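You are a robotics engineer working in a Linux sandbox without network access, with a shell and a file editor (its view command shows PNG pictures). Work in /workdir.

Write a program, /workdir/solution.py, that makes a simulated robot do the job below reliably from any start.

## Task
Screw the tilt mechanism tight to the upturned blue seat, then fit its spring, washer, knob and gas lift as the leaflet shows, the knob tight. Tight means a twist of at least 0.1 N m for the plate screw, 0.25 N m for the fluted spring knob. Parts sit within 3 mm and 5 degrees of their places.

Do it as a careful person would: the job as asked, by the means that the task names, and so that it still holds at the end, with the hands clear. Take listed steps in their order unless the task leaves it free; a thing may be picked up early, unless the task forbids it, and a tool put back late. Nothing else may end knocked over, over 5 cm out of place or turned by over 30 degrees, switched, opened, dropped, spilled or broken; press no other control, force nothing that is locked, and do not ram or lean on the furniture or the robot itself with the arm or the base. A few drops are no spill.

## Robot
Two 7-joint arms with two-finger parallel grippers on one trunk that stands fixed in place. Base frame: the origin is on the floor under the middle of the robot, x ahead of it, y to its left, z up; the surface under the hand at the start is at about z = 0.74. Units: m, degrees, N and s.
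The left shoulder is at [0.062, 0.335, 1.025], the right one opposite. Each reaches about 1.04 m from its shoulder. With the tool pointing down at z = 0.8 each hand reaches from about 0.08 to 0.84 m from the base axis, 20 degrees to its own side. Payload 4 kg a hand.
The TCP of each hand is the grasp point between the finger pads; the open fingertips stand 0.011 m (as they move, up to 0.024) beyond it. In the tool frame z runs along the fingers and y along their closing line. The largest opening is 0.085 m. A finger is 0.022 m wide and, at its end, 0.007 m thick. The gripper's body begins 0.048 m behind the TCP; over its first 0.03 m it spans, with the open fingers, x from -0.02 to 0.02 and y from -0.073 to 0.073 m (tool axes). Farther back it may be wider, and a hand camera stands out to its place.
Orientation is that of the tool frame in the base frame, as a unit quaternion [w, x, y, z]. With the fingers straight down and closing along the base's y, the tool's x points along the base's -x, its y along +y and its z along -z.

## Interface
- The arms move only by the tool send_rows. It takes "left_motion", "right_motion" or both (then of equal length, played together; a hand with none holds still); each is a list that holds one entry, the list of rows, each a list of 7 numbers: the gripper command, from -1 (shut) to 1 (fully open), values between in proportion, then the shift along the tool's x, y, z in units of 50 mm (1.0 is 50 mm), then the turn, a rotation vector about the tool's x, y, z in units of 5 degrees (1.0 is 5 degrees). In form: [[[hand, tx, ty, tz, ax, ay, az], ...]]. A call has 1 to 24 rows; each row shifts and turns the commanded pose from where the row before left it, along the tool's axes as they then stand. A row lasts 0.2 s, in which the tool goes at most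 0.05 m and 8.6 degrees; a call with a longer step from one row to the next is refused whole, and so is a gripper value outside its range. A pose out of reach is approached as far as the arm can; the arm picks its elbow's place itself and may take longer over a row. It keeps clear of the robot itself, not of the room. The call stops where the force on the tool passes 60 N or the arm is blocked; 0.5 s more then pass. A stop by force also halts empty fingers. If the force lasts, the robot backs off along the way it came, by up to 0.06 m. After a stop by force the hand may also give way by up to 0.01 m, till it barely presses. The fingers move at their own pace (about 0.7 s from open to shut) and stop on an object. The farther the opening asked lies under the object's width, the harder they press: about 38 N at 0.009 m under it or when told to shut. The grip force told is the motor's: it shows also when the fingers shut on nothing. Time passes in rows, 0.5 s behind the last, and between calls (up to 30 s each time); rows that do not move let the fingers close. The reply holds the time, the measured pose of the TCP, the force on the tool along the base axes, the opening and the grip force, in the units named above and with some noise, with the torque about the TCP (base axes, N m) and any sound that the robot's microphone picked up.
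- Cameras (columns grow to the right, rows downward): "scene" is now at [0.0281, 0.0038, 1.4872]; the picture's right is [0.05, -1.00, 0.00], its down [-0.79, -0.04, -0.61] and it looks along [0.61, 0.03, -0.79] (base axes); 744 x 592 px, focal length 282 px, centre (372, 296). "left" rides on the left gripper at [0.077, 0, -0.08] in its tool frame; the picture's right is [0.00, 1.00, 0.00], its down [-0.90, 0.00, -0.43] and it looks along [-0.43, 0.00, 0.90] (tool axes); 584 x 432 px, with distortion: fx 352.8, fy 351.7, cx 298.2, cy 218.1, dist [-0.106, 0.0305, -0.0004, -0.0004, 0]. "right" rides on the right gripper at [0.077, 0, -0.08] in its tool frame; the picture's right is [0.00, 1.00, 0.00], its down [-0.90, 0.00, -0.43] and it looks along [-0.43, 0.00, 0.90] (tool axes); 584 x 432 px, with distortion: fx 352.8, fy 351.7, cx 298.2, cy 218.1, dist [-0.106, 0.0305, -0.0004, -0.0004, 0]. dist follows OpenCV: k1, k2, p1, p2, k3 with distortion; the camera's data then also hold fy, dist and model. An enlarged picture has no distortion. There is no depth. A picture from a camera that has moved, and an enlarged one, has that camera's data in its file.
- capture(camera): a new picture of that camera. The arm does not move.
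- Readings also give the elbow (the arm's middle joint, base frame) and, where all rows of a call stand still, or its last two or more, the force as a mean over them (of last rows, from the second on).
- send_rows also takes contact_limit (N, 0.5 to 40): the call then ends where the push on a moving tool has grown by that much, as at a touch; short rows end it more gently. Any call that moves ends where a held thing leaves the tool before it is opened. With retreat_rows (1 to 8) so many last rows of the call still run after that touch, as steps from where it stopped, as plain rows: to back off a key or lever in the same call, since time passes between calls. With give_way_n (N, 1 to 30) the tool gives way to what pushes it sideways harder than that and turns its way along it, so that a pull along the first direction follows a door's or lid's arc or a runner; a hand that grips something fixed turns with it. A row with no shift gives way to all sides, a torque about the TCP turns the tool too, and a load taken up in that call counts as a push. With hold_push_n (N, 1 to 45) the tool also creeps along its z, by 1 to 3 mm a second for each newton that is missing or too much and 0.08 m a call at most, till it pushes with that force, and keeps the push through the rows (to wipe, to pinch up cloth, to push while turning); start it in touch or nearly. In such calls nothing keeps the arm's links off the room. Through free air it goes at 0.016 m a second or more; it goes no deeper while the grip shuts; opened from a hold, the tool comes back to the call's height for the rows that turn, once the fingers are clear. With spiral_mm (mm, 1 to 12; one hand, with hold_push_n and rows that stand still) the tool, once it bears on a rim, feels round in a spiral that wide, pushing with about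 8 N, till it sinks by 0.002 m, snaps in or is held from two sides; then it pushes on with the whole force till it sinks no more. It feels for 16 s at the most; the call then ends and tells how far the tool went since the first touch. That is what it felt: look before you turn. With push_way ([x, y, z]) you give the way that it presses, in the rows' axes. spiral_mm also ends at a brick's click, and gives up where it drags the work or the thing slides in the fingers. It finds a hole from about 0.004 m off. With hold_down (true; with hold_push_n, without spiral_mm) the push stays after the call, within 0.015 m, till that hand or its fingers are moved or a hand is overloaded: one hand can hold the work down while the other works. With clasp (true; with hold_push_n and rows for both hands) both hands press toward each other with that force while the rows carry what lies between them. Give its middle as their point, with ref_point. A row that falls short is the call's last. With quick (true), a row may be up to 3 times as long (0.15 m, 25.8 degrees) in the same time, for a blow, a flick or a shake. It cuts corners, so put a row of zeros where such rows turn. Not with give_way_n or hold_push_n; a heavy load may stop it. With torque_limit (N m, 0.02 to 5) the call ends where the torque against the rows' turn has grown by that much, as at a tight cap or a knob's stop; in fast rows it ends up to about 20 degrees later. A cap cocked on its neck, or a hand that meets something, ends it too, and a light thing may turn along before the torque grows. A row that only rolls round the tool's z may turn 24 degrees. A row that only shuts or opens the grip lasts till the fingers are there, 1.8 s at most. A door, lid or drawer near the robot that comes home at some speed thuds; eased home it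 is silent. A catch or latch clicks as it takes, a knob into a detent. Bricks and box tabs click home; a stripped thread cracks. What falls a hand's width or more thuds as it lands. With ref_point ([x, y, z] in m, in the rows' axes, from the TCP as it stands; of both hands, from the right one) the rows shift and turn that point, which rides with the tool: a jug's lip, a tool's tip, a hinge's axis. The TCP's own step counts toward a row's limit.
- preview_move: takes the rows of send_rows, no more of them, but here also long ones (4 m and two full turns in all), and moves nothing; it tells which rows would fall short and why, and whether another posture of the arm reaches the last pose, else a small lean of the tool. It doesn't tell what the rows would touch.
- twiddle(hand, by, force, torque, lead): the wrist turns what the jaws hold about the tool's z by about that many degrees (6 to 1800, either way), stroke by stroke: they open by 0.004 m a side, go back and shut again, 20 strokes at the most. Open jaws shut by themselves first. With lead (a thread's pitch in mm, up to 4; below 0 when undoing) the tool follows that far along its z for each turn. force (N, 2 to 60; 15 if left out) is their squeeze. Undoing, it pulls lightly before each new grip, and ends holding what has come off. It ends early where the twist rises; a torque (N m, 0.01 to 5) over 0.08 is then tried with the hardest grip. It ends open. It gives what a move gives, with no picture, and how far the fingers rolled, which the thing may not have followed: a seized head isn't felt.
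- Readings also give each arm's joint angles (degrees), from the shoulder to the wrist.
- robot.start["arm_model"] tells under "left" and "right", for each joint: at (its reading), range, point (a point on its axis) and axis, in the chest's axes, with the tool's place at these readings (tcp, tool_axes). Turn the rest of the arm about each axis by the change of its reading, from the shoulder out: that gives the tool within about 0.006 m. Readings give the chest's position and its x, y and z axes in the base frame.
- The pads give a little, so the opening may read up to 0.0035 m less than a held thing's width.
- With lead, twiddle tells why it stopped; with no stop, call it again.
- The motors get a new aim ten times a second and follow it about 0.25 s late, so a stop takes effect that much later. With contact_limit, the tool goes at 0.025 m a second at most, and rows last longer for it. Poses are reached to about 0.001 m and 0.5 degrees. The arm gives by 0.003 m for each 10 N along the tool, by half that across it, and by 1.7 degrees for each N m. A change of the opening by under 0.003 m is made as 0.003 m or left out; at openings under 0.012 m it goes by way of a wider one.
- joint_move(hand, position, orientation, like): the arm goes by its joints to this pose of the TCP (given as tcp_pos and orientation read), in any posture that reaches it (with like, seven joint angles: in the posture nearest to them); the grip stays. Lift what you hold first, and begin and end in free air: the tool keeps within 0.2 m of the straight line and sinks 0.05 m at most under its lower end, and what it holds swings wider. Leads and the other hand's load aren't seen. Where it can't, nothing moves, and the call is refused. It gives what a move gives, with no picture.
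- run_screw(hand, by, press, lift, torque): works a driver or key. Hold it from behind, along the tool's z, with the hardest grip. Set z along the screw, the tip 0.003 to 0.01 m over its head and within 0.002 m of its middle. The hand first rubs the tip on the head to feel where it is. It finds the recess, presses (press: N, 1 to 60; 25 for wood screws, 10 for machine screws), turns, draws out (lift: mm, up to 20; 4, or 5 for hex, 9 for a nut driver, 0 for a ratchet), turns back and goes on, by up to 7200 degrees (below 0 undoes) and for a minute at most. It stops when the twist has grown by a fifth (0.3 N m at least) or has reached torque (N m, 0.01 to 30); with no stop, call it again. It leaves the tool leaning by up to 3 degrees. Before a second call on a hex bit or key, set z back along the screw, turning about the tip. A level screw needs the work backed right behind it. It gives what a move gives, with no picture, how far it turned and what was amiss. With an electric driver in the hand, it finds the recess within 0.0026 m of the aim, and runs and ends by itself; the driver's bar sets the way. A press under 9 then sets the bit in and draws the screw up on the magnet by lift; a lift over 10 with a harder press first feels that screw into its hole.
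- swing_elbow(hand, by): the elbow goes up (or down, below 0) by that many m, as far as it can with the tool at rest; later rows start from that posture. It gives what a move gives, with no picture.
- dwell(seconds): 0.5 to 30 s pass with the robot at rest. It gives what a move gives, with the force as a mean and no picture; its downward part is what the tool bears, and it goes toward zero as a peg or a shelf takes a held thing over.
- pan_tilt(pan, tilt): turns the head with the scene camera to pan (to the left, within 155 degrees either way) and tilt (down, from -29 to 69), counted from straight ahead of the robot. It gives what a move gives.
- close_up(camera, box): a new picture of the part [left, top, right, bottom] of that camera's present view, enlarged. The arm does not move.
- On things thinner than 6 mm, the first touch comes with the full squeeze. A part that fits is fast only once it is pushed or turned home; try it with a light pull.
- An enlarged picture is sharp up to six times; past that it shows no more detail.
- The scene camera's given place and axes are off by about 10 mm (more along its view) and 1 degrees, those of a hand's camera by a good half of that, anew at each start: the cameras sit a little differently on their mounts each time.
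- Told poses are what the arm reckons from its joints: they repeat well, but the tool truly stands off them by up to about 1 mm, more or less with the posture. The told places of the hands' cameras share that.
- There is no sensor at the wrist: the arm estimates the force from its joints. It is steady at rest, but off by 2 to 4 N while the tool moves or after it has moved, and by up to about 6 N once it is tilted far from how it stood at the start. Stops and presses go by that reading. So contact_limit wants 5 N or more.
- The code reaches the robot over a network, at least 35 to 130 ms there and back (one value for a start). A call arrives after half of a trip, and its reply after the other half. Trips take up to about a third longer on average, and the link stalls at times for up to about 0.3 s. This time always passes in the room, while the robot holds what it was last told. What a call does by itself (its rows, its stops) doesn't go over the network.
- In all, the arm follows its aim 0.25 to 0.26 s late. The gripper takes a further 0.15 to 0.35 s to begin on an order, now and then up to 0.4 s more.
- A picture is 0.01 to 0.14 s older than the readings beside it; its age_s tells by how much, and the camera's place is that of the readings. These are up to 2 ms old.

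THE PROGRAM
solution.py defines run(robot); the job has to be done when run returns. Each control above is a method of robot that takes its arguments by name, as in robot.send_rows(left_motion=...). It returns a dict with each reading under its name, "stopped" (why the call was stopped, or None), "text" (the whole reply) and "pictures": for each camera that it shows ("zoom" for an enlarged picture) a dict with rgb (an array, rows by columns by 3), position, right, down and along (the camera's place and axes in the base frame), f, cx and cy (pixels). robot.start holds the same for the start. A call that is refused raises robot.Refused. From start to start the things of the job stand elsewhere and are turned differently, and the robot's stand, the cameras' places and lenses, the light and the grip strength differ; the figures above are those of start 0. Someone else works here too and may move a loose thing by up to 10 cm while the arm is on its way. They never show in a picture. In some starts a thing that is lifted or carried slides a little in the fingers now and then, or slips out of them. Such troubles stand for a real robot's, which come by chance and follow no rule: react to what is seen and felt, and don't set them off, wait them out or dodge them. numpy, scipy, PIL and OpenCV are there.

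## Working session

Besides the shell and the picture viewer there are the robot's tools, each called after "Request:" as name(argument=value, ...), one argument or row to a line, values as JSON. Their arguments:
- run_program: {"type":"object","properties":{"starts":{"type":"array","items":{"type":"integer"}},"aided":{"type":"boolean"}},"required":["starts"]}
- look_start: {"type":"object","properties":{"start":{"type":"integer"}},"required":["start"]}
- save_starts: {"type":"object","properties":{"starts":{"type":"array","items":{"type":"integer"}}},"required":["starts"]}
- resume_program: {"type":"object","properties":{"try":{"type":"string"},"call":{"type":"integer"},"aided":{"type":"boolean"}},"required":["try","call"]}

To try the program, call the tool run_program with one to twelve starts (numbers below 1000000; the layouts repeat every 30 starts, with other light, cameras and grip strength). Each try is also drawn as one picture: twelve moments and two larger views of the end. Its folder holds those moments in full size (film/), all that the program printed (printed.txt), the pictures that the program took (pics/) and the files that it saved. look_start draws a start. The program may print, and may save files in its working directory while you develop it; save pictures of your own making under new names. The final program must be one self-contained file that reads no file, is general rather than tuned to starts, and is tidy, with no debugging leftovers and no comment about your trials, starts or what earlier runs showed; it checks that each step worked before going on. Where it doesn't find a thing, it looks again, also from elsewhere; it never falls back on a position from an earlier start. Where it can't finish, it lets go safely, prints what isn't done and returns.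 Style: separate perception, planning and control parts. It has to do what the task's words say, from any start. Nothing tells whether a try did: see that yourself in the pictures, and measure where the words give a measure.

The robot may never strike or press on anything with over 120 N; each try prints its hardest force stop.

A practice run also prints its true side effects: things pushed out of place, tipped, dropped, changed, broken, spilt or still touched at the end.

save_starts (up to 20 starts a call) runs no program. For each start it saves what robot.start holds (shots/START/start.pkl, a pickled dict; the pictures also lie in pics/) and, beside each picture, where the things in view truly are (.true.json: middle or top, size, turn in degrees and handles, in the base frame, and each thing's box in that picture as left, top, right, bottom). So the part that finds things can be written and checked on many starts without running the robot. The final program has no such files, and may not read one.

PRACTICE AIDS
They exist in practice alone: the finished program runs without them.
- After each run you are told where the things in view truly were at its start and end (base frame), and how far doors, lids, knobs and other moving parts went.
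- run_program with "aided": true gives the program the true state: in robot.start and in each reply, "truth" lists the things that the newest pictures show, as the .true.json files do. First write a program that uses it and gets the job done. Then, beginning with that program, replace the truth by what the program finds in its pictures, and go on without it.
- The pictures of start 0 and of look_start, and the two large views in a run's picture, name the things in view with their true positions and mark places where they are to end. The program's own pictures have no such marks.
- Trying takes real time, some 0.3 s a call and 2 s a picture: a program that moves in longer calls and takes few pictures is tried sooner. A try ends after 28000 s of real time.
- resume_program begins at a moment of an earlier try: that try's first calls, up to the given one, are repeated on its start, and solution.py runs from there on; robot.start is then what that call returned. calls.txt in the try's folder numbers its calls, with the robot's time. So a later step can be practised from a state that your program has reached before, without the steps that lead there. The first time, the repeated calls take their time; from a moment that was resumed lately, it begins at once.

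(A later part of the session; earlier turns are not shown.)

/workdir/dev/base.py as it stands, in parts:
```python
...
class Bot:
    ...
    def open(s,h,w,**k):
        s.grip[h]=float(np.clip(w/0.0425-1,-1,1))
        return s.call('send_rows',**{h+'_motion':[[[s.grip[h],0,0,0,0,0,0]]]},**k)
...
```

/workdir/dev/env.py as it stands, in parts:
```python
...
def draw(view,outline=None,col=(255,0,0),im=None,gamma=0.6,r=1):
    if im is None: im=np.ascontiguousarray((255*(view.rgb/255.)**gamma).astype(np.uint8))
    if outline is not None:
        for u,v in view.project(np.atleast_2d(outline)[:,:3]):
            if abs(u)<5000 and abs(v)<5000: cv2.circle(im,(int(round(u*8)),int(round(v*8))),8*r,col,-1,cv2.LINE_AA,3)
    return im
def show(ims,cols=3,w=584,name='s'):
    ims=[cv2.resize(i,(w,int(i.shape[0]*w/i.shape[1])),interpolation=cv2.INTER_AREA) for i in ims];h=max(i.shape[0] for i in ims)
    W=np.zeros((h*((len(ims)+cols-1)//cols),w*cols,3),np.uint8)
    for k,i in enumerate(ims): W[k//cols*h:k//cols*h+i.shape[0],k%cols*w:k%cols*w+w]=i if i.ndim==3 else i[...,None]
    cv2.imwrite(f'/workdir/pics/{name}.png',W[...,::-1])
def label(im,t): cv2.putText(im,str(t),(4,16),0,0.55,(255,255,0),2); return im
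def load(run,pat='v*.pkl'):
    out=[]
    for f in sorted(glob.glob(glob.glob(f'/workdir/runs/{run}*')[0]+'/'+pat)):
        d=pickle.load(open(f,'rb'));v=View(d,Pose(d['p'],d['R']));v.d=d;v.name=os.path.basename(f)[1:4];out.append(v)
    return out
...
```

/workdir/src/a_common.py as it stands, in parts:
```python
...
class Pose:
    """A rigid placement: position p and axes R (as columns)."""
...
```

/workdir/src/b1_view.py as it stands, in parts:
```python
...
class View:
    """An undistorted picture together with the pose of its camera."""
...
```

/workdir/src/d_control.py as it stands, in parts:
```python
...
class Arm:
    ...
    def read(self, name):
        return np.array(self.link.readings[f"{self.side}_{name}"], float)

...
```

```bash
cd /workdir && for f in dev/hook.py dev/s22.py dev/e3.py dev/e4.py dev/e5.py dev/e6.py dev/e7.py dev/e8.py dev/env.py dev/o.sh tab.py; do echo "#### $f"; cat $f; done; ls runs
```

```text
#### dev/hook.py

# ---------------- dev hook ----------------
import pickle,time,traceback
np.set_printoptions(precision=4,suppress=True,linewidth=200)
OUT=open('out.txt','w');NV=[0];LINK=[None]
def P(*a): print(*a,file=OUT,flush=True)
def extra(o):
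    return [l[:200] for l in o['text'].split('\n') if l.strip() and not l.startswith(('time_s','left_','right_','chest','head pan','left joints','right joints'))]
_call=Link.call
def call(s,control,**k):
    LINK[0]=s;o=_call(s,control,**k);s.n=getattr(s,'n',0)+1
    if o.get('truth'): s.truth=o['truth']
    if control not in('close_up','capture'):
        e=extra(o)
        if e or o['stopped']: P('   call',s.n,control,{a:b for a,b in k.items() if 'motion' not in a and a not in('push_way','like','orientation')},o['stopped'],e)
    return o
Link.call=call
def true(name):
    s=LINK[0];T=getattr(s,'truth',None) or s.robot.start.get('truth') or []
    return [t for t in T if t['name']==name]
def show(s,tag=''):
    P(tag,s.side,'n',s.link.n,'t',s.link.readings['time_s'],s.pose.p,'F',s.force,'T',s.read('wrist_torque'),'op',s.opening,s.read('gripper_force'),'J',s.read('joint angles').round().astype(int))
Arm.show=show
def keep(view,tag,**k):
    NV[0]+=1;s=LINK[0]
    pickle.dump(dict(rgb=view.rgb.astype(np.uint8),f=view.f,cx=view.centre[0]+.5,cy=view.centre[1]+.5,p=view.pose.p,R=view.pose.R,tag=tag,n=s.n,truth=getattr(s,'truth',None),
      readings={a:b for a,b in s.readings.items() if a not in('pictures','truth','text','arm_model')},**k),open(f'v{NV[0]:03d}.pkl','wb'))
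    return view
_look=Arm.look
def look(s,point=None,half=0.05,**k):
    import sys
    return keep(_look(s,point,half,**k),s.side+' '+sys._getframe(1).f_code.co_name,mount=(s.mount.p,s.mount.R),point=point)
Arm.look=look
MODEL=pickle.load(open('/workdir/shots/0/start.pkl','rb'))['arm_model'] if False else None
def begin(s,poses,safe=1.08):
    """exp helper: get to poses[0] over the top, in a posture that can follow all"""
    up=lambda p:Pose(level(p.p,max(p.p[2],safe)),p.R)
    path=[up(s.pose),up(poses[0])]+list(poses)
    q,least=s.kinematics.follow(s.posture,[s.pose]+path)
    if least[0]>8: s.move(path[0]);s.move(path[1]);return s.move(poses[0])
    Q=s.kinematics.postures(path[1]);_,l=s.kinematics.follow(Q,path[1:])
    sc=np.minimum(l,25)-np.degrees(np.abs(Q-s.posture).max(1))/40;i=np.argmax(sc);P('jm',least,l[i],np.degrees(Q[i]).round())
    s.move(path[0]);s.swing_to(path[1],Q[i]);s.move(poses[0])
Arm.begin=begin
#### dev/s22.py

ARMMODEL={"left": {"at": [14.3, 21.62, -25.42, 74.45, 9.13, 85.95, 141.23], "range": [[-175.0, 175.0], [-126.0, 126.0], [-175.0, 175.0], [2.0, 145.0], [-175.0, 175.0], [-117.0, 117.0], [-175.0, 175.0]], "point": [[0.06, 0.33, -0.1284], [0.0613, 0.3352, 0.0], [0.138, 0.3222, 0.1956], [0.2092, 0.2982, 0.3922], [0.3674, 0.1629, 0.3783], [0.4496, 0.0966, 0.3708], [0.4494, 0.0966, 0.2033]], "axis": [[0.0, 0.0, -1.0], [0.247, 0.969, 0.0], [0.357, -0.091, 0.9297], [0.6098, 0.7766, -0.1581], [0.7774, -0.625, -0.0714], [0.6266, 0.7794, 0.0001], [-0.0005, 0.0006, -1.0]], "slides": [False, False, False, False, False, False, False], "tcp": [0.4493, 0.0966, 0.0613], "tool_axes": [[-1.0, 0.0005, 0.0005], [0.0005, 1.0, 0.0006], [-0.0005, 0.0006, -1.0]]}, "right": {"at": [-43.4, 32.54, -83.41, 83.91, 32.35, 91.53, 142.14], "range": [[-175.0, 175.0],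 [-126.0, 126.0], [-175.0, 175.0], [2.0, 145.0], [-175.0, 175.0], [-117.0, 117.0], [-175.0, 175.0]], "point": [[0.06, -0.33, -0.1284], [0.0563, -0.3339, 0.0], [0.1341, -0.4163, 0.1774], [0.213, -0.4898, 0.3581], [0.3743, -0.358, 0.3674], [0.4579, -0.293, 0.3704], [0.458, -0.2928, 0.2029]], "axis": [[0.0, 0.0, 1.0], [0.6871, 0.7266, 0.0], [-0.3908, 0.3696, -0.843], [-0.5296, 0.6588, 0.5343], [-0.7901, -0.6123, -0.0281], [-0.6126, 0.7904, -0.0006], [-0.0015, -0.0003, 1.0]], "slides": [False, False, False, False, False, False, False], "tcp": [0.4582, -0.2928, 0.0609], "tool_axes": [[-1.0, 0.0015, -0.0015], [0.0015, 1.0, 0.0003], [0.0015, 0.0003, -1.0]]}}
def setup(robot):
    link=Link(robot);LINK[0]=link;link.n=0
    L,R=[Arm(link,s,ARMMODEL[s]) for s in('left','right')]
    L.mount=Pose([0.08021668444300695, -0.0005863815659365769, -0.0731351855176749],[[-0.0024368012429767, -0.9036061857694261, -0.4283572376404206], [0.9999955493142895, -0.0014645168320967736, -0.0025993349266782025], [0.0017214387339580678, -0.42836166521956426, 0.903605732838724]]);R.mount=Pose([0.0768808496673981, -0.0021376462326727894, -0.07990627111573533],[[0.002179875414720535, -0.9021804743667439, -0.4313532656820548], [0.9999935845649616, 0.0031927019541213683, -0.0016240329895306268], [0.002842353267141713, -0.4313469581736137, 0.902181646179014]])
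    for A in(L,R):
        if A.read('gripper_force')>15: A.asked=0.0
    return link,L,R
#### dev/e3.py
def run(robot):
    link=Link(robot);LINK[0]=link;link.n=0
    L,R=[Arm(link,s,robot.start['arm_model'][s]) for s in('left','right')]
    seat=Pose(level(true('blue task seat')[0]['centre'],0.795))
    mech=Pose(level(np.array(true('small tilt mechanism')[0]['centre'])-[0.04,0,0],0.749))
    for A in(L,R): P(A.calibrate(),A.mount.p.tolist(),A.mount.R.tolist());A.jaws(0.085)
    R.begin([Pose([0.42,-0.42,1.1],tool_axes(0,0))])
    G=Pose([0,-0.012,0.028],tool_axes(-90,12))
    offs=[[0,0.04,0.12]]
    def survey(T,outline):
        V=[]
        for o in offs:
            L.move((T@G).shifted(o));V+=[L.look(T(h),0.035) for h in HOLES]
        T,q=fit_pose(V,outline,T,[3,3,2,.3,.3,1],[4,2,1,.6,.4]);P('fit',T.p,T.yaw,T.axis,q);return T
    L.begin([(seat@G).shifted(offs[0]),seat@G,(seat@G).shifted(offs[0]),(mech@G).shifted(offs[0]),mech@G])
    S=survey(seat,inserts_outline);M=survey(mech,mechanism_outline)
    S=Pose(S.p,turn(UP,S.yaw));M=Pose(M.p,turn(UP,M.yaw))
    L.jaws(0.075);L.move((M@G).shifted([0,0,0.06]));L.move(M@G,pace=0.4,within=0.4*MM);L.show('at');L.look()
    L.jaws(0.03);L.show('grip');L.look()
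    L.shift([0,0,0.02],pace=0.2);L.show('lift');v=L.look();P(true('small tilt mechanism'))
    L.shift([-0.025,0,0.05],pace=0.4);L.shift([0,S.p[1]-M.p[1]+0.05,0],pace=0.5);L.move((S@G).shifted([0,0,0.022]),pace=0.5);L.show('over');L.look();P(true('small tilt mechanism'))
    L.move((S@G).shifted([0,0,0.004]),pace=0.3,within=0.3*MM);L.show('hover');L.look()
    P(L.feel([0,0,-0.008],7,0.004));L.show('down');L.look();P(true('small tilt mechanism'))
    L.jaws(0.075);L.shift([0,0,0.1]);L.jaws(0.085)
    for k in(0,2):
        c=S((HOLES[k]+HOLES[k+1])/2);L.move(Pose(c+[0,0,0.2]-G.R@L.mount.p+([0,0.03,0] if k==0 else[0,0.06,0]),G.R))
        for h in HOLES[k:k+2]: L.look(S(h),0.02)
    P(true('small tilt mechanism'));P('S',S.p.tolist(),S.yaw)
    L.move(Pose([0.5,0.42,1.05],tool_axes(-90,0)))
#### dev/e4.py
def find(R,c,outline,yaw,pitch,dist=0.15,spread=[3,3,2,0,0,0],half=0.02):
    V=[];a=R.facing(c,dist,yaw,pitch)
    for s in(1,-1):
        R.move(a.shifted(a.R[:,1]*0.03*s));V.append(R.look(c,half))
    T,q=fit_pose(V,outline,Pose(c),spread,[3,2,1,.6,.4]);P('find',T.p,q);return T.p
def run(robot):
    link,L,R=setup(robot)
    head=np.array([0.503,-0.225,0.773]);hole=np.array([0.648,0.034,0.795])+HOLES[2]
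    A=tool_axes(180,-30);grip=np.array([0.007,0,0.0215])*[-1,1,1]
    R.begin([R.facing(hole,0.16,180,-30),R.facing(head,0.16,180,-30)])
    hole=find(R,hole,lambda e:np.vstack([hole_outline(e,count=16),ring([0,0,PLATE],0.004,16)]),180,-30)
    head=find(R,head,lambda e:np.vstack([ring([0,0,-0.001],0.0055,32)]),180,-30)
    G=Pose(head-0.001*UP-A@grip,A);R.jaws(0.022)
    R.move(G.shifted(0.02*UP));R.move(G,pace=0.2,within=0.3*MM);R.show('at');R.look(head,0.025)
    R.jaws(0.0);R.show('grip');R.look(head,0.025);G=R.pose
    R.shift(0.03*UP,pace=0.2);R.shift(0.04*UP);R.look(head+0.06*UP,0.025);P(true('plate screw'))
    D=G.shifted(hole+0.024*UP-head)
    R.move(D.shifted(0.02*UP),pace=0.5);R.move(D.shifted(0.005*UP),pace=0.2,within=0.3*MM);R.show('hover');R.look(hole+0.01*UP,0.025)
    P(R.feel(-0.022*UP,6,0.004));R.show('in');P('depth',D.p-R.pose.p);R.look(hole+0.01*UP,0.025);P(true('plate screw'))
    R.jaws(0.02);R.shift(0.015*UP,pace=0.2);R.look(hole+0.01*UP,0.025);P(true('plate screw'))
    R.shift(0.03*UP);link.call('dwell',seconds=2);R.look(hole+0.01*UP,0.025);P(true('plate screw'))
#### dev/e5.py
def run(robot):
    link,L,R=setup(robot)
    tip=np.array([0.7565,-0.248,0.746]);head=np.array([0.5762,-0.0552,0.807])
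    A=tool_axes(0,45);G=Pose(level(tip,0.878)-0.006*A[:,2],A)
    T=G.inverse()@Pose(tip)
    D=lambda p,yaw:Pose(p,turn(UP,yaw))@T.inverse()
    R.jaws(0.07)
    R.begin([G.shifted([-0.12,0.02,0.04]),G,G.shifted(0.09*UP),D(head+0.05*UP,20),D(head,20)],1.03)
    R.look(level(tip,0.86),0.1);R.move(G.shifted([-0.12,-0.05,0.04]));R.look(level(tip,0.86),0.1)
    R.move(G.shifted([-0.07,0,0.0]));R.look()
    R.move(G,pace=0.4,within=0.4*MM);R.look();R.jaws(0);R.show('grip');R.look()
    R.shift(0.08*UP,pace=0.3);R.show('up');R.look();R.look(R.pose(T.p),0.02);P(true('electric cross screwdriver'))
    L.begin([L.facing(head+0.02*UP,0.3,-80,35)],1.05)
    R.move(D(head+0.05*UP+[0.05,-0.1,0],10),D(head+0.03*UP,20),pace=0.5);L.look(head+0.12*UP,0.14);L.look(head+0.03*UP,0.03)
    R.move(D(head+0.004*UP,20),pace=0.3,within=0.3*MM);R.show('hover');R.look(head,0.02);L.look(head,0.02)
    P(R.feel(-0.012*UP,5,0.004));R.show('touch');P(R.pose(T.p)-head);R.look(head,0.02);L.look(head,0.02)
    for i in range(7):
        o=R.press(10,2);R.show('press');R.look(head,0.02);L.look(head,0.02)
        P(R.pose(T.p)-head,[(t['centre'],t['yaw']) for t in true('plate screw')[:1]],[t['now'] for t in true('electric cross screwdriver shaft')])
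#### dev/e6.py
def run(robot):
    link,L,R=setup(robot)
    tip=np.array([0.7565,-0.248,0.746]);A=tool_axes(0,45);G=Pose(level(tip,0.878)-0.006*A[:,2],A)
    L.begin([Pose([0.5,0.42,1.05],tool_axes(-90,0))],1.05)
    R.send(R.rows([R.pose.shifted(0.03*UP)],0.3));R.look(R.pose(G.inverse()(tip)),0.02);P(true('plate screw')[0])
    R.move(G.shifted([-0.05,0.03,0.11]),G.shifted(0.075*UP),pace=0.5);R.move(G.shifted(0.068*UP),within=0.3*MM);R.look(level(tip,0.81),0.02)
    P(R.feel(-0.075*UP,6,0.02));R.show('back');R.jaws(0.07);R.shift([-0.08,0,0.03]);R.look();P(true('electric cross screwdriver'))
    stud=np.array([0.648,0.034,0.795])+STUD_TOP;V=[]
    A=tool_axes(30,0)
    R.begin([R.facing(stud,0.16,30,0),Pose(stud,A)],1.0);a=R.pose
    for s in(1,-1):
        R.move(a.shifted(a.R[:,1]*0.025*s));V.append(R.look(stud-0.02*UP,0.04))
    T,q=fit_pose(V,stud_outline,Pose(stud-STUD_TOP),[3,3,2,0,0,0],[3,2,1,.6,.4]);stud=T(STUD_TOP);P('stud',stud,q)
    for name,c,top,below,w,target in(('tilt spring',[0.568,-0.231],0.791,0.02,0.055,0.795+0.071),('spring washer',[0.568,-0.351],0.766,0.008,0.06,0.795+0.078),('fluted spring knob',[0.633,-0.291],0.794,0.025,0.08,0.795+0.098+0.045)):
        c=level(c,top);R.jaws(w);G=Pose(c+(0.021-below)*UP,A)
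        R.move(Pose(level(R.pose.p,0.97),A));R.move(G.shifted(0.09*UP));R.look(c,0.04);R.move(G,pace=0.4,within=0.4*MM);R.look(c,0.04);R.jaws(0);R.show(name);R.look(c,0.04)
        h=top-true(name)[0]['foot_top_z'][0]
        D=G.shifted(stud+(h+0.004)*UP-c);R.move(Pose(level(G.p,D.p[2]+0.01),A),pace=0.5);R.move(D.shifted(0.01*UP),pace=0.6);R.move(D,pace=0.3,within=0.3*MM);R.look(stud+h/2*UP,0.04);P(true(name))
        P(R.feel(-0.08*UP,6,0.02));R.show('down');P('went',D.p-R.pose.p-0.004*UP);R.look(R.pose.p,0.04);P(true(name))
        if 'knob' not in name: R.jaws(w);R.shift(0.07*UP);R.look(stud,0.05);P(true(name))
    for i in range(3):
        o=link.call('twiddle',hand='right',by=720,force=15,torque=0.4,lead=1.25);R.show('tw');R.look(R.pose.p,0.04);P(true(name))
#### dev/e7.py
def run(robot):
    link,L,R=setup(robot)
    c=np.array([0.6475,-0.02,0.915])
    R.move(Pose(c,tool_axes(90,0)));R.jaws(0.04);R.show('grip')
    for i in range(14):
        R.send(R.rows([R.pose.turned(turn(UP,-8),c)],0.3)+[R.row()]*3);P(i,round(R.pose.yaw,1),R.read('wrist_torque'),R.force,R.opening)
        if abs(R.read('wrist_torque')[2])>1.1: break
        if i%3==2: R.look(c,0.04);P([(t['yaw'],t['foot_top_z']) for t in true('fluted spring knob')+true('blue task seat')])
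    R.look(c,0.04);P([(t['yaw'],t['foot_top_z']) for t in true('fluted spring knob')+true('blue task seat')])
    R.jaws(0.075);R.show('open');R.shift(0.06*UP);R.move(Pose([0.45,-0.4,1.05],tool_axes(0,0)))
    foot=np.array([0.753,0.314,0.749]);sock=np.array([0.6475,0.0335,0.795])+SOCKET
    A=tool_axes(-10,45);G=Pose(level(foot,0.88)-0.009*A[:,2],A);T=G.inverse()@Pose(foot)
    D=lambda p,yaw:Pose(p,turn(UP,yaw))@T.inverse()
    L.begin([G.shifted([-0.12,0.02,0.04]),G,G.shifted(0.12*UP),D(sock+0.02*UP,-25),D(sock-0.03*UP,-25)],1.05)
    L.look(level(foot,0.85),0.12);L.move(G.shifted([-0.06,0.01,0]));L.look();L.move(G,pace=0.4,within=0.4*MM);L.jaws(0);L.show('grip');L.look()
    L.shift(0.05*UP,pace=0.3);L.show('up');L.look();L.look(L.pose(T.p),0.03);P(true('short gas lift'))
    L.shift(0.08*UP);L.move(D(sock+0.02*UP,-25),pace=0.5);L.look(sock,0.04);L.move(D(sock+0.003*UP,-25),pace=0.3,within=0.3*MM);L.look(sock,0.04);P(true('short gas lift'))
    P(L.feel(-0.04*UP,6,0.01));L.show('in');L.look(sock,0.04);P(true('short gas lift'))
    for f in(8,15,25,35):
        L.press(f,1.5);L.show(f);L.look(sock,0.04);P(true('short gas lift'))
    L.jaws(0.085);L.shift([-0.06,0.04,0.03]);L.look();P(true('short gas lift'),true('small tilt mechanism'))
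#### dev/e8.py
def run(robot):
    link,L,R=setup(robot);sock=np.array([0.6475,0.0335,0.795])+SOCKET
    L.move(L.pose.shifted([-0.001,-0.0024,-0.002]),within=0.3*MM);L.look(sock,0.04);P(true('short gas lift'))
    P(L.feel(-0.05*UP,6,0.01));L.show('in');L.look(sock,0.04);P(true('short gas lift'))
    for f in(15,25,35,44):
        L.press(f,1.5);L.show(f);L.look(sock,0.04);P(true('short gas lift'))
    L.send(L.rows([L.pose.shifted(0.03*UP)],0.05));L.show('pull');L.look(sock,0.04);P(true('short gas lift'))
    L.send(L.rows([L.pose.shifted(0.006*UP)],0.05));L.show('pull');L.look(sock,0.04);P(true('short gas lift'))
    L.press(25,2);L.show('again')
    L.jaws(0.085);L.shift([-0.06,0.04,0.03]);L.look();P(true('short gas lift'),true('small tilt mechanism'))
#### dev/env.py
import pickle,sys,glob,json,os,time
for _f in sorted(glob.glob('/workdir/src/[a-c]*.py')): exec(compile(open(_f).read(),_f,'exec'))
np.set_printoptions(precision=4,suppress=True,linewidth=170)
def toolpose(o,h,z=None):
    w,x,y,zz=o[h+'_orientation']; T=Pose(o[h+'_tcp_pos'],Rotation.from_quat([x,y,zz,w]).as_matrix())
    if z is not None: T=Pose(T.p,camera_pose(z).R@MOUNT.R.T)
    return T
def draw(view,outline=None,col=(255,0,0),im=None,gamma=0.6,r=1):
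    if im is None: im=np.ascontiguousarray((255*(view.rgb/255.)**gamma).astype(np.uint8))
    if outline is not None:
        for u,v in view.project(np.atleast_2d(outline)[:,:3]):
            if abs(u)<5000 and abs(v)<5000: cv2.circle(im,(int(round(u*8)),int(round(v*8))),8*r,col,-1,cv2.LINE_AA,3)
    return im
def show(ims,cols=3,w=584,name='s'):
    ims=[cv2.resize(i,(w,int(i.shape[0]*w/i.shape[1])),interpolation=cv2.INTER_AREA) for i in ims];h=max(i.shape[0] for i in ims)
    W=np.zeros((h*((len(ims)+cols-1)//cols),w*cols,3),np.uint8)
    for k,i in enumerate(ims): W[k//cols*h:k//cols*h+i.shape[0],k%cols*w:k%cols*w+w]=i if i.ndim==3 else i[...,None]
    cv2.imwrite(f'/workdir/pics/{name}.png',W[...,::-1])
def label(im,t): cv2.putText(im,str(t),(4,16),0,0.55,(255,255,0),2); return im
def load(run,pat='v*.pkl'):
    out=[]
    for f in sorted(glob.glob(glob.glob(f'/workdir/runs/{run}*')[0]+'/'+pat)):
        d=pickle.load(open(f,'rb'));v=View(d,Pose(d['p'],d['R']));v.d=d;v.name=os.path.basename(f)[1:4];out.append(v)
    return out
def sheet(V,cols=4,w=480,gamma=0.7): show([label(draw(v,gamma=gamma),v.name+' '+v.d['tag']) for v in V],cols,w)
#### dev/o.sh
#!/bin/bash
cat /workdir/runs/$1*/out.txt | sed -E "s/stopped in row [0-9]* \((right|left) hand\): the force on the tool changed by as much as was asked[^\"]*/TOUCH/g; s/'size': \[[^]]*\], //g; s/'name': //g; s/'foot_top_z'/ft/g" | cut -c1-${2:-260}
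#### tab.py
import json,pickle,numpy as np
def things(s):
    out=[]
    for c in ('scene','left','right'):
        t=json.load(open(f'shots/{s}/pics/000_{c}.true.json'))['things']
        for o in t:
            o.pop('box',None)
            if o not in out: out.append(o)
    return out
if __name__=='__main__':
  for s in range(30):
    T=things(s)
    g=lambda n:[o for o in T if o['name']==n]
    b=(g('knob board') or [dict(centre=list(np.array(g('blue task seat')[0]['centre'])+[-0.07,-0.3245,0]),yaw=999,tilt=0)])[0]
    def f(o,rel=None): 
        c=np.array(o['centre'])
        if rel is not None: c=c-np.array(rel['centre'])*[1,1,0]
        return '(%d,%d,%d|%d,%d)'%(*np.round(c*1000),o['yaw'],o['tilt'])
    line=f'{s:2d} seat'+f(g('blue task seat')[0])+' mech'+f(g('small tilt mechanism')[0])+' lift'+''.join(f(o) for o in g('short gas lift'))+' kb'+f(b)+' ed'+''.join(f(o) for o in g('electric cross screwdriver'))
    print(line)
    print('     sp',*[f(o,b) for o in g('tilt spring')],'w',*[f(o,b) for o in g('spring washer')],'k',*[f(o,b) for o in g('fluted spring knob')],'scr',*[f(o,b) for o in g('plate screw')], [o['now'] for o in T if 'way' in o['name']])
  print(set(o['name'] for s in range(30) for o in things(s)))
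002_start1
004_start0
005_start0
006_start0
007_start0
008_start22
009_start22
010_start17
010_start28
010_start3
010_start8
011_start22
011_start4
012_start22
013_start22
014_start22
015_start22
016_start22
017_start22
018_start22
019_start22
020_start22
021_start22
```

View /workdir/start0/pics/000_scene.png

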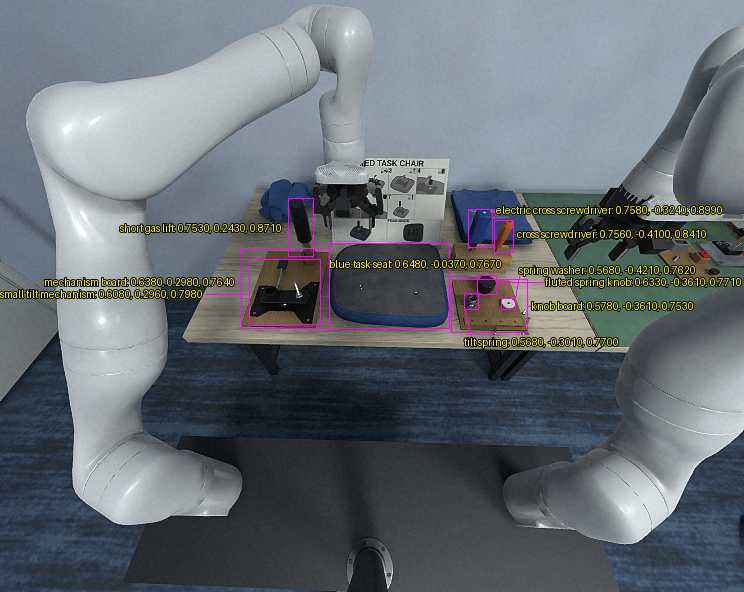

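```bash
cd /workdir && python3 tab.py | cut -c1-230; nproc; free -g | head -2
```

```text
 0 seat(648,-37,767|-90,0) mech(608,296,798|-90,0) lift(753,243,871|-90,0) kb(578,-361,753|-90,0) ed(758,-324,899|-92,0)
     sp (-10,60,770|-90,0) w (-10,-60,762|-90,0) k (55,0,771|-90,0) scr (-105,-2,750|166,114) (-63,-114,744|64,82) (-29,-114,744|-102,81) (-109,-93,744|-148,81) [0.005]
 1 seat(648,-37,767|-90,0) mech(608,296,798|-90,0) lift(753,243,871|-90,0) kb(578,-361,753|-90,0) ed(756,-319,899|-90,0)
     sp (-10,60,770|-90,0) w (-10,-60,762|-90,0) k (55,0,771|-90,0) scr (-65,-98,753|-129,81) (19,-106,749|-122,110) (-112,-104,744|-152,81) (-50,36,753|-64,81) [0.005]
 2 seat(648,34,767|-90,0) mech(612,370,798|-84,0) lift(761,332,871|-84,0) kb(578,-291,753|-90,0) ed(756,-248,899|-90,0)
     sp (-10,60,770|-90,0) w (-10,-60,762|-90,0) k (55,0,771|-90,0) scr (37,-116,744|74,82) (-116,79,744|44,82) (-75,-65,761|75,0) (83,-108,744|112,81) [0.005]
 3 seat(648,34,767|-90,0) mech(608,367,798|-90,0) lift(753,314,871|-90,0) kb(578,-291,753|-90,0) ed(756,-248,899|-90,0)
     sp (-10,60,770|-90,0) w (-10,-60,762|-90,0) k (73,-155,766|3,90) scr (-112,57,744|-51,82) (-35,-13,753|-165,81) (-75,-22,761|-90,0) (-105,-76,749|-119,54) []
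 4 seat(648,105,767|-90,0) mech(608,438,798|-90,0) lift(753,385,871|-90,0) kb(578,-220,753|-90,0) ed(756,-178,899|-90,0)
     sp (-10,60,770|-90,0) w (-10,-60,762|-90,0) k (55,0,771|-90,0) scr (-107,-7,748|130,106) (-75,-21,761|-177,0) (58,-87,753|-144,81) (-75,-66,761|-90,0) [0.005]
 5 seat(648,105,767|-90,0) mech(608,438,798|-90,0) lift(753,385,871|-90,0) kb(578,-220,753|-90,0) ed(756,-178,899|-90,0)
     sp (-10,60,770|-90,0) w (-10,-60,762|-90,0) k (55,0,771|-90,0) scr (-53,-7,753|-172,81) (-72,-108,749|-77,108) (-47,30,753|91,81) (28,-93,753|-139,81) [0.005]
 6 seat(648,105,767|-90,0) mech(608,438,798|-90,0) lift(753,385,871|-90,0) kb(578,-220,753|-90,0) ed(756,-178,899|-90,0)
     sp (-10,60,770|-90,0) w (-10,-60,762|-90,0) k (55,0,771|-90,0) scr (-111,69,744|45,81) (-111,4,748|144,58) (112,-87,744|7,82) (74,-68,753|18,81) [0.005]
 7 seat(648,-37,767|-90,0) mech(608,296,798|-90,0) lift(753,243,871|-90,0) kb(578,-362,767|999,0) ed
     sp (-10,60,770|-90,0) w (-10,-60,762|-90,0) k (55,1,771|-90,0) scr (-107,-60,749|-159,110) (-56,-89,753|-18,81) (-48,-41,753|-3,81) (79,-96,753|-117,77) []
 8 seat(648,34,767|-90,0) mech(608,367,798|-90,0) lift(753,314,871|-90,0) kb(578,-291,753|-90,0) ed(756,-248,899|-90,0)
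     sp (-10,60,770|-90,0) w (-10,-60,762|-90,0) k (55,0,771|-90,0) scr (76,-78,753|-143,81) (-75,22,761|-90,0) (-107,-100,749|-149,54) (-112,69,744|172,81) []
 9 seat(683,140,767|-90,0) mech(643,473,798|-90,0) lift(788,420,871|-90,0) kb(613,-185,753|-90,0) ed(803,-132,899|-94,0)
     sp (-10,60,770|-90,0) w (-10,-60,762|-90,0) k (55,0,771|-90,0) scr (15,-111,748|-116,59) (-125,12,744|123,82) (61,-95,753|-138,81) (-95,-96,752|-53,76) [0.005]
10 seat(648,105,767|-90,0) mech(608,442,798|-91,0) lift(752,385,871|-91,0) kb(578,-220,753|-90,0) ed(759,-180,899|-89,0)
     sp (-10,60,770|-90,0) w (-10,-60,762|-90,0) k (55,0,771|-90,0) scr (-105,63,749|155,54) (-54,-31,753|169,81) (93,-88,753|-24,79) (39,-105,749|-86,54) [0.005]
11 seat(683,140,767|-90,0) mech(640,477,798|-88,0) lift(786,430,871|-88,0) kb(613,-184,753|-86,0) ed(790,-154,899|-91,0)
     sp (-14,59,770|-86,0) w (-6,-60,762|-86,0) k (55,4,771|-86,0) scr (-79,61,761|-86,0) (-58,-120,744|43,82) (-107,-101,744|-141,81) (-101,-53,749|-131,54) []
12 seat(648,105,767|-90,0) mech(605,447,798|-93,0) lift(747,386,871|-93,0) kb(578,-220,753|-90,0) ed(757,-183,899|-92,0)
     sp (-10,60,770|-90,0) w (-10,-60,762|-90,0) k (55,0,771|-90,0) scr (-75,66,761|-90,0) (-106,-41,749|-135,108) (-84,-118,744|130,82) (-106,86,749|137,54) [0.005]
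13 seat(648,105,767|-90,0) mech(621,444,798|-87,0) lift(769,399,871|-87,0) kb(579,-215,753|-88,0) ed(754,-182,899|-88,0)
     sp (-107,-106,765|142,20) w (-8,-60,762|-88,0) k (55,2,771|-88,0) scr (-99,20,753|-146,81) (-106,42,749|-165,108) (-48,-26,753|-129,81) (-52,35,753|75,81) [0.005]
14 seat(683,69,767|-90,0) mech(643,402,798|-90,0) lift(788,349,871|-90,0) kb(613,-256,767|999,0) ed
     sp (-10,60,770|-90,0) w (-10,-60,762|-90,0) k (55,1,771|-90,0) scr (-33,8,753|-25,81) (-113,21,744|162,82) (86,-113,744|-92,82) (-54,-113,744|-31,82) []
15 seat(648,175,767|-90,0) mech(614,514,798|-89,0) lift(759,462,871|-89,0) kb(578,-149,753|-90,0) ed(756,-107,899|-90,0)
     sp (-10,60,770|-90,0) w (-10,-60,762|-90,0) k (55,0,771|-90,0) scr (63,-74,753|176,81) (-109,-79,744|156,82) (-75,-22,761|-90,0) (-104,-42,749|-118,54) [0.005]
16 seat(648,105,767|-90,0) mech(608,438,798|-90,0) lift(753,385,871|-90,0) kb(578,-220,753|-90,0) ed(756,-178,899|-90,0)
     sp (-10,60,770|-90,0) w (-10,-60,762|-90,0) k (55,0,771|-90,0) scr (-111,29,744|155,82) (-29,5,753|138,81) (-116,-13,744|-67,81) (53,-114,744|30,81) [0.005]
17 seat(648,-37,767|-90,0) mech(608,296,798|-90,0) lift(753,243,871|-90,0) kb(578,-361,753|-90,0) ed(755,-325,899|-89,0)
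     sp (-10,60,770|-90,0) w (-10,-60,762|-90,0) k (55,0,771|-90,0) scr (-99,-109,744|-80,81) (-53,-84,753|32,82) (28,-108,749|-113,54) (-42,-10,753|-106,81) [0.005]
18 seat(648,34,767|-90,0) mech(608,367,798|-90,0) lift(753,314,871|-90,0) kb(578,-291,753|-90,0) ed(764,-241,899|-95,0)
     sp (-10,60,770|-90,0) w (-10,-60,762|-90,0) k (55,0,771|-90,0) scr (-121,-26,744|-104,81) (-52,-31,753|-168,81) (39,-80,753|-102,81) (-31,-10,753|-118,81) []
19 seat(683,-72,767|-90,0) mech(638,269,798|-92,0) lift(781,212,871|-92,0) kb(613,-396,767|999,0) ed
     sp (-10,60,770|-90,0) w (-10,-60,762|-90,0) k (55,-1,771|-90,0) scr (-123,-2,744|-13,82) (-51,-29,753|-172,81) (-105,-81,749|157,112) (51,-79,753|-2,81) []
20 seat(648,-37,767|-90,0) mech(608,296,798|-90,0) lift(753,243,871|-90,0) kb(578,-362,767|999,0) ed
     sp (-10,60,770|-90,0) w (-10,-60,762|-90,0) k (55,1,771|-90,0) scr (-53,41,753|107,81) (24,-112,752|-99,180) (67,-90,753|-47,81) (-64,-112,752|-4,180) []
21 seat(648,105,767|-90,0) mech(608,438,798|-90,0) lift(753,385,871|-90,0) kb(578,-220,753|-90,0) ed(756,-178,899|-90,0)
     sp (-10,60,770|-90,0) w (-10,-60,762|-90,0) k (55,0,771|-90,0) scr (-75,66,761|-90,0) (63,-121,744|-29,82) (-43,10,753|-177,81) (-81,-109,744|-130,81) [0.005]
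22 seat(648,34,767|-90,0) mech(608,367,798|-90,0) lift(753,314,871|-90,0) kb(578,-291,753|-90,0) ed(756,-248,899|-90,0)
     sp (-10,60,770|-90,0) w (-10,-60,762|-90,0) k (55,0,771|-90,0) scr (-75,66,761|-90,0) (-36,-9,753|132,81) (69,-114,744|25,81) (-75,-66,761|-90,0) [0.005]
23 seat(718,105,767|-90,0) mech(677,445,798|-92,0) lift(820,386,871|-92,0) kb(648,-220,753|-90,0) ed
     sp (-10,60,770|-90,0) w (-10,-60,762|-90,0) k (55,0,771|-90,0) scr (-52,2,753|146,81) (-105,-10,744|143,81) (91,-118,744|-64,82) (10,-108,749|-108,108) []
24 seat(718,105,767|-90,0) mech(679,438,798|-90,0) lift(824,385,871|-90,0) kb(648,-220,753|-90,0) ed(827,-178,899|-90,0)
     sp (-10,60,770|-90,0) w (-10,-60,762|-90,0) k (55,0,771|-90,0) scr (-31,-124,744|-37,82) (-95,-34,753|-141,81) (-110,-63,744|-178,82) (78,-62,753|65,81) []
25 seat(648,105,767|-90,0) mech(608,438,798|-90,0) lift(753,385,871|-90,0) kb(578,-220,767|999,0) ed
     sp (-10,60,770|-90,0) w (-10,-60,762|-90,0) k (55,0,771|-90,0) scr (21,-115,744|-129,81) (-30,1,753|169,81) (-59,-107,744|-62,81) (-77,68,761|0,15) []
26 seat(683,-72,767|-90,0) mech(639,266,798|-92,0) lift(782,207,871|-92,0) kb(614,-389,753|-88,0) ed(792,-354,899|-90,0)
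     sp (-13,60,770|-88,0) w (-8,-60,762|-88,0) k (55,2,771|-88,0) scr (-113,78,744|-163,82) (46,-91,753|-108,81) (-74,-25,761|-88,0) (-104,-114,744|-132,81) [0.005]
27 seat(648,-37,767|-90,0) mech(608,296,798|-90,0) lift(753,243,871|-90,0) kb(578,-361,753|-90,0) ed(756,-319,899|-90,0)
     sp (-10,60,770|-90,0) w (-10,-60,762|-90,0) k (55,0,771|-90,0) scr (-96,-116,744|-90,82) (-41,-106,749|-125,108) (-75,-22,761|-90,0) (-99,104,749|93,54) [0.005]
28 seat(648,105,767|-90,0) mech(608,438,798|-90,0) lift(753,385,871|-90,0) kb(578,-220,753|-90,0) ed(767,-164,899|-98,0)
     sp (18,-147,757|-175,90) w (-10,-60,762|-90,0) k (55,0,771|-90,0) scr (-97,95,752|-179,76) (-57,-112,752|-117,180) (-49,48,753|-95,81) (-28,28,753|-175,81) [0.005]
29 seat(648,105,767|-90,0) mech(608,438,798|-90,0) lift(753,385,871|-90,0) kb(577,-213,753|-88,0) ed(756,-178,899|-90,0)
     sp (-12,59,770|-88,0) w (-8,-60,762|-88,0) k (55,1,771|-88,0) scr (-105,-69,749|-159,111) (-105,40,750|-156,114) (54,-83,753|-49,81) (-121,-15,744|12,81) [0.005]
{'short gas lift', 'plate screw', 'electric cross screwdriver', 'tool block', 'small tilt mechanism', 'cross screwdriver', 'fluted spring knob', 'electric cross screwdriver shaft', 'spring washer', 'blue task seat', 'mechanism boa
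2
               total        used        free      shared  buff/cache   available
Mem:               3           0           3           0           0           3
```

```bash
cd /workdir && cat dev/e2.py; cat > /tmp/t.py <<'E'
exec(open('/workdir/dev/env.py').read())
D=pickle.load(open('/workdir/dev/views010.pkl','rb'))
print(type(D), len(D))
for k,v in (D.items() if isinstance(D,dict) else enumerate(D)):
    print(k,type(v),len(v) if hasattr(v,'__len__') else '')
E
python3 /tmp/t.py; cat dev/g2.py; ls runs/010_start3 runs/010_start3/pics | head -60
```

```text
def run(robot):
    link=Link(robot);LINK[0]=link;link.n=0
    L,R=[Arm(link,s,robot.start['arm_model'][s]) for s in('left','right')]
    seat=np.array(true('blue task seat')[0]['centre']);seat[2]=0.795
    mech=np.array(true('small tilt mechanism')[0]['centre'])-[0.04,0,0];mech[2]=0.749
    for A in(L,R): P(A.calibrate(),A.mount.p,A.mount.R.tolist());A.jaws(0.085)
    R.begin([Pose([0.42,-0.42,1.1],tool_axes(0,0))])
    poses=[L.facing(seat,0.3,y,p) for y,p in((0,10),(-45,10),(-90,0))]
    L.begin(poses)
    for p in poses:
        L.move(p);L.look(seat,0.2)
        for x,y in((50,87.5),(-50,87.5),(72,-87.5),(-72,-87.5)): L.look(seat+[x*MM,y*MM,0],0.025)
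    poses=[L.facing(mech+0.04*UP,0.24,y,p) for y,p in((-90,10),(-90,-15),(0,0),(0,25))]
    L.begin(poses)
    for p in poses:
        L.move(p);L.look(mech+0.03*UP,0.1);L.look(mech+[0,0.035,0.05],0.035);L.look(mech+[0,-0.05,0.06],0.045)
<class 'dict'> 8
('start17', 'left') <class 'tuple'> 2
('start17', 'right') <class 'tuple'> 2
('start28', 'left') <class 'tuple'> 2
('start28', 'right') <class 'tuple'> 2
('start3', 'left') <class 'tuple'> 2
('start3', 'right') <class 'tuple'> 2
('start8', 'left') <class 'tuple'> 2
('start8', 'right') <class 'tuple'> 2
exec(open('/workdir/dev/env.py').read())
D=pickle.load(open('dev/views010.pkl','rb'))
names='t ya xa yb xb yc xc yd ye xe yf hy1 hx1 hy2 hx2 hr sy sz sR sr ty tz tr cz cr'.split()
G0=np.array([2.5,101,61,72,63,42,39.5,-33,-72,84.5,-101,87,49.7,-87.3,72,4.2, 36,55,20,15, -52,98,4,34,12])*MM
def mech(G,eye):
    g=dict(zip(names,G));t=g['t'];out=[]
    half=[(g['xa'],g['ya']),(g['xb'],g['yb']),(g['xc'],g['yc']),(g['xc'],g['yd']),(g['xe'],g['ye']),(g['xe'],g['yf'])]
    poly=np.array(half+[(-x,y) for x,y in half[::-1]])
    for a,b in zip(poly,np.roll(poly,-1,0)):
        n=unit([-(b-a)[1],(b-a)[0],0]);z=0 if n@(eye-np.r_[a,0])>0 else t
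        out.append(line([*a,z],[*b,z],12,n))
    for x,y in((g['hx1'],g['hy1']),(g['hx2'],g['hy2'])):
        for s in(1,-1):
            c=np.array([s*x,y,0]);b=bearing(eye-c)
            out+=[ring(c+t*UP,g['hr'],8,-1,b-80,160),ring(c,g['hr'],8,-1,b+100,160)]
    c=np.array([0,g['sy'],g['sz']])
    out+=[ring(c,g['sR'],24),ring(c,g['sr'],24,1)]
    c=np.array([0,g['ty'],g['tz']])
    out+=[flanks(c,g['tr'],.05,g['tz']-.003,eye,10,-1),ring(c,g['tr']-.0005,8,-1,bearing(eye-c)+110,140),ring(level(c,g['cz']),g['cr'],20,-1)]
    return np.vstack(out)
S=[]
for k,(L,T) in D.items():
    if k[1]!='left':continue
    m=[t for TT in T for t in TT if t['name']=='small tilt mechanism'][0]
    S.append([[View(z,Pose(p,R)) for z,p,R in L],np.array([m['centre'][0]-.04,m['centre'][1],.749,0]),m['centre']])
def model(x,v,G):
    T=Pose(x[:3],turn(UP,np.degrees(x[3])));return placed(mech(G,T.inverse()(v.eye)),T)
G=G0.copy()
for reach in(.005,.003,.002,.0015,.001,.001):
    F=[[nearest_edges(v,model(x,v,G),max(2,v.pixels(reach,x[:3]))) for v in V] for V,x,_ in S];n=len(G)
    def res(X):
        return np.concatenate([((v.project(model(X[n+4*k:n+4*k+4],v,X[:n])[:,:3])-uv)*nn).sum(1)*np.sqrt(w) for k,(V,_,_) in enumerate(S) for v,(uv,nn,w) in zip(V,F[k])]+[(X[:n]-G0)*100])
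    R=least_squares(res,np.r_[G,np.concatenate([s[1] for s in S])],loss='cauchy',f_scale=reach*500,x_scale=1e-3,max_nfev=5);G=R.x[:n]
    for k,s in enumerate(S): s[1]=R.x[n+4*k:n+4*k+4]
print({a:round(b*1000,1) for a,b in zip(names,G.tolist())},np.median(abs(R.fun[R.fun!=0])))
for s in S: print(s[1]*[1e3,1e3,1e3,57.3],s[2])
V,x,_=S[0];show([draw(v,model(x,v,G)) for v in V[:6]],3,640)
runs/010_start3:
calls.txt
film
film.png
log.pkl
out.txt
pics
printed.txt
solution.py

runs/010_start3/pics:
000_left.json
000_left.png
000_right.json
000_right.png
000_scene.json
000_scene.png
006_zoom.json
006_zoom.png
007_zoom.json
007_zoom.png
009_zoom.json
009_zoom.png
010_zoom.json
010_zoom.png
013_zoom.json
013_zoom.png
014_zoom.json
014_zoom.png
016_zoom.json
016_zoom.png
017_zoom.json
017_zoom.png
020_zoom.json
020_zoom.png
021_zoom.json
021_zoom.png
023_zoom.json
023_zoom.png
024_zoom.json
024_zoom.png
027_zoom.json
027_zoom.png
028_zoom.json
028_zoom.png
030_zoom.json
030_zoom.png
031_zoom.json
031_zoom.png
032_zoom.json
032_zoom.png
033_zoom.json
033_zoom.png
035_zoom.json
035_zoom.png
036_zoom.json
036_zoom.png
039_zoom.json
039_zoom.png
040_zoom.json
```

```bash
cd /workdir && cat > /tmp/t.py <<'E'
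exec(open('/workdir/dev/env.py').read())
D=pickle.load(open('/workdir/dev/views010.pkl','rb'))
ims=[]
for k,(L,T) in D.items():
    if k[1]!='right':continue
    print(k,len(L),[ (np.round(p,2).tolist()) for z,p,R in L])
    for z,p,R in L[:3]: ims.append(label(draw(View(z,Pose(p,R)),gamma=0.8),k[0]))
show(ims,3,584)
E
python3 /tmp/t.py
```

```text
('start17', 'right') 7 [[0.34, -0.38, 1.02], [0.44, -0.38, 1.02], [0.5, -0.48, 1.03], [0.62, -0.48, 1.03], [0.68, -0.37, 1.03], [0.71, -0.38, 1.02], [0.56, -0.6, 0.95]]
('start28', 'right') 7 [[0.34, -0.23, 1.01], [0.44, -0.23, 1.02], [0.5, -0.34, 1.02], [0.62, -0.34, 1.02], [0.67, -0.26, 1.02], [0.7, -0.26, 1.01], [0.55, -0.45, 0.94]]
('start3', 'right') 7 [[0.35, -0.3, 1.02], [0.44, -0.3, 1.02], [0.49, -0.41, 1.02], [0.61, -0.41, 1.02], [0.68, -0.31, 1.02], [0.76, -0.31, 0.98], [0.55, -0.52, 0.95]]
('start8', 'right') 7 [[0.35, -0.31, 1.01], [0.44, -0.31, 1.01], [0.5, -0.41, 1.01], [0.62, -0.4, 1.01], [0.67, -0.31, 1.01], [0.76, -0.3, 0.98], [0.56, -0.52, 0.94]]
```

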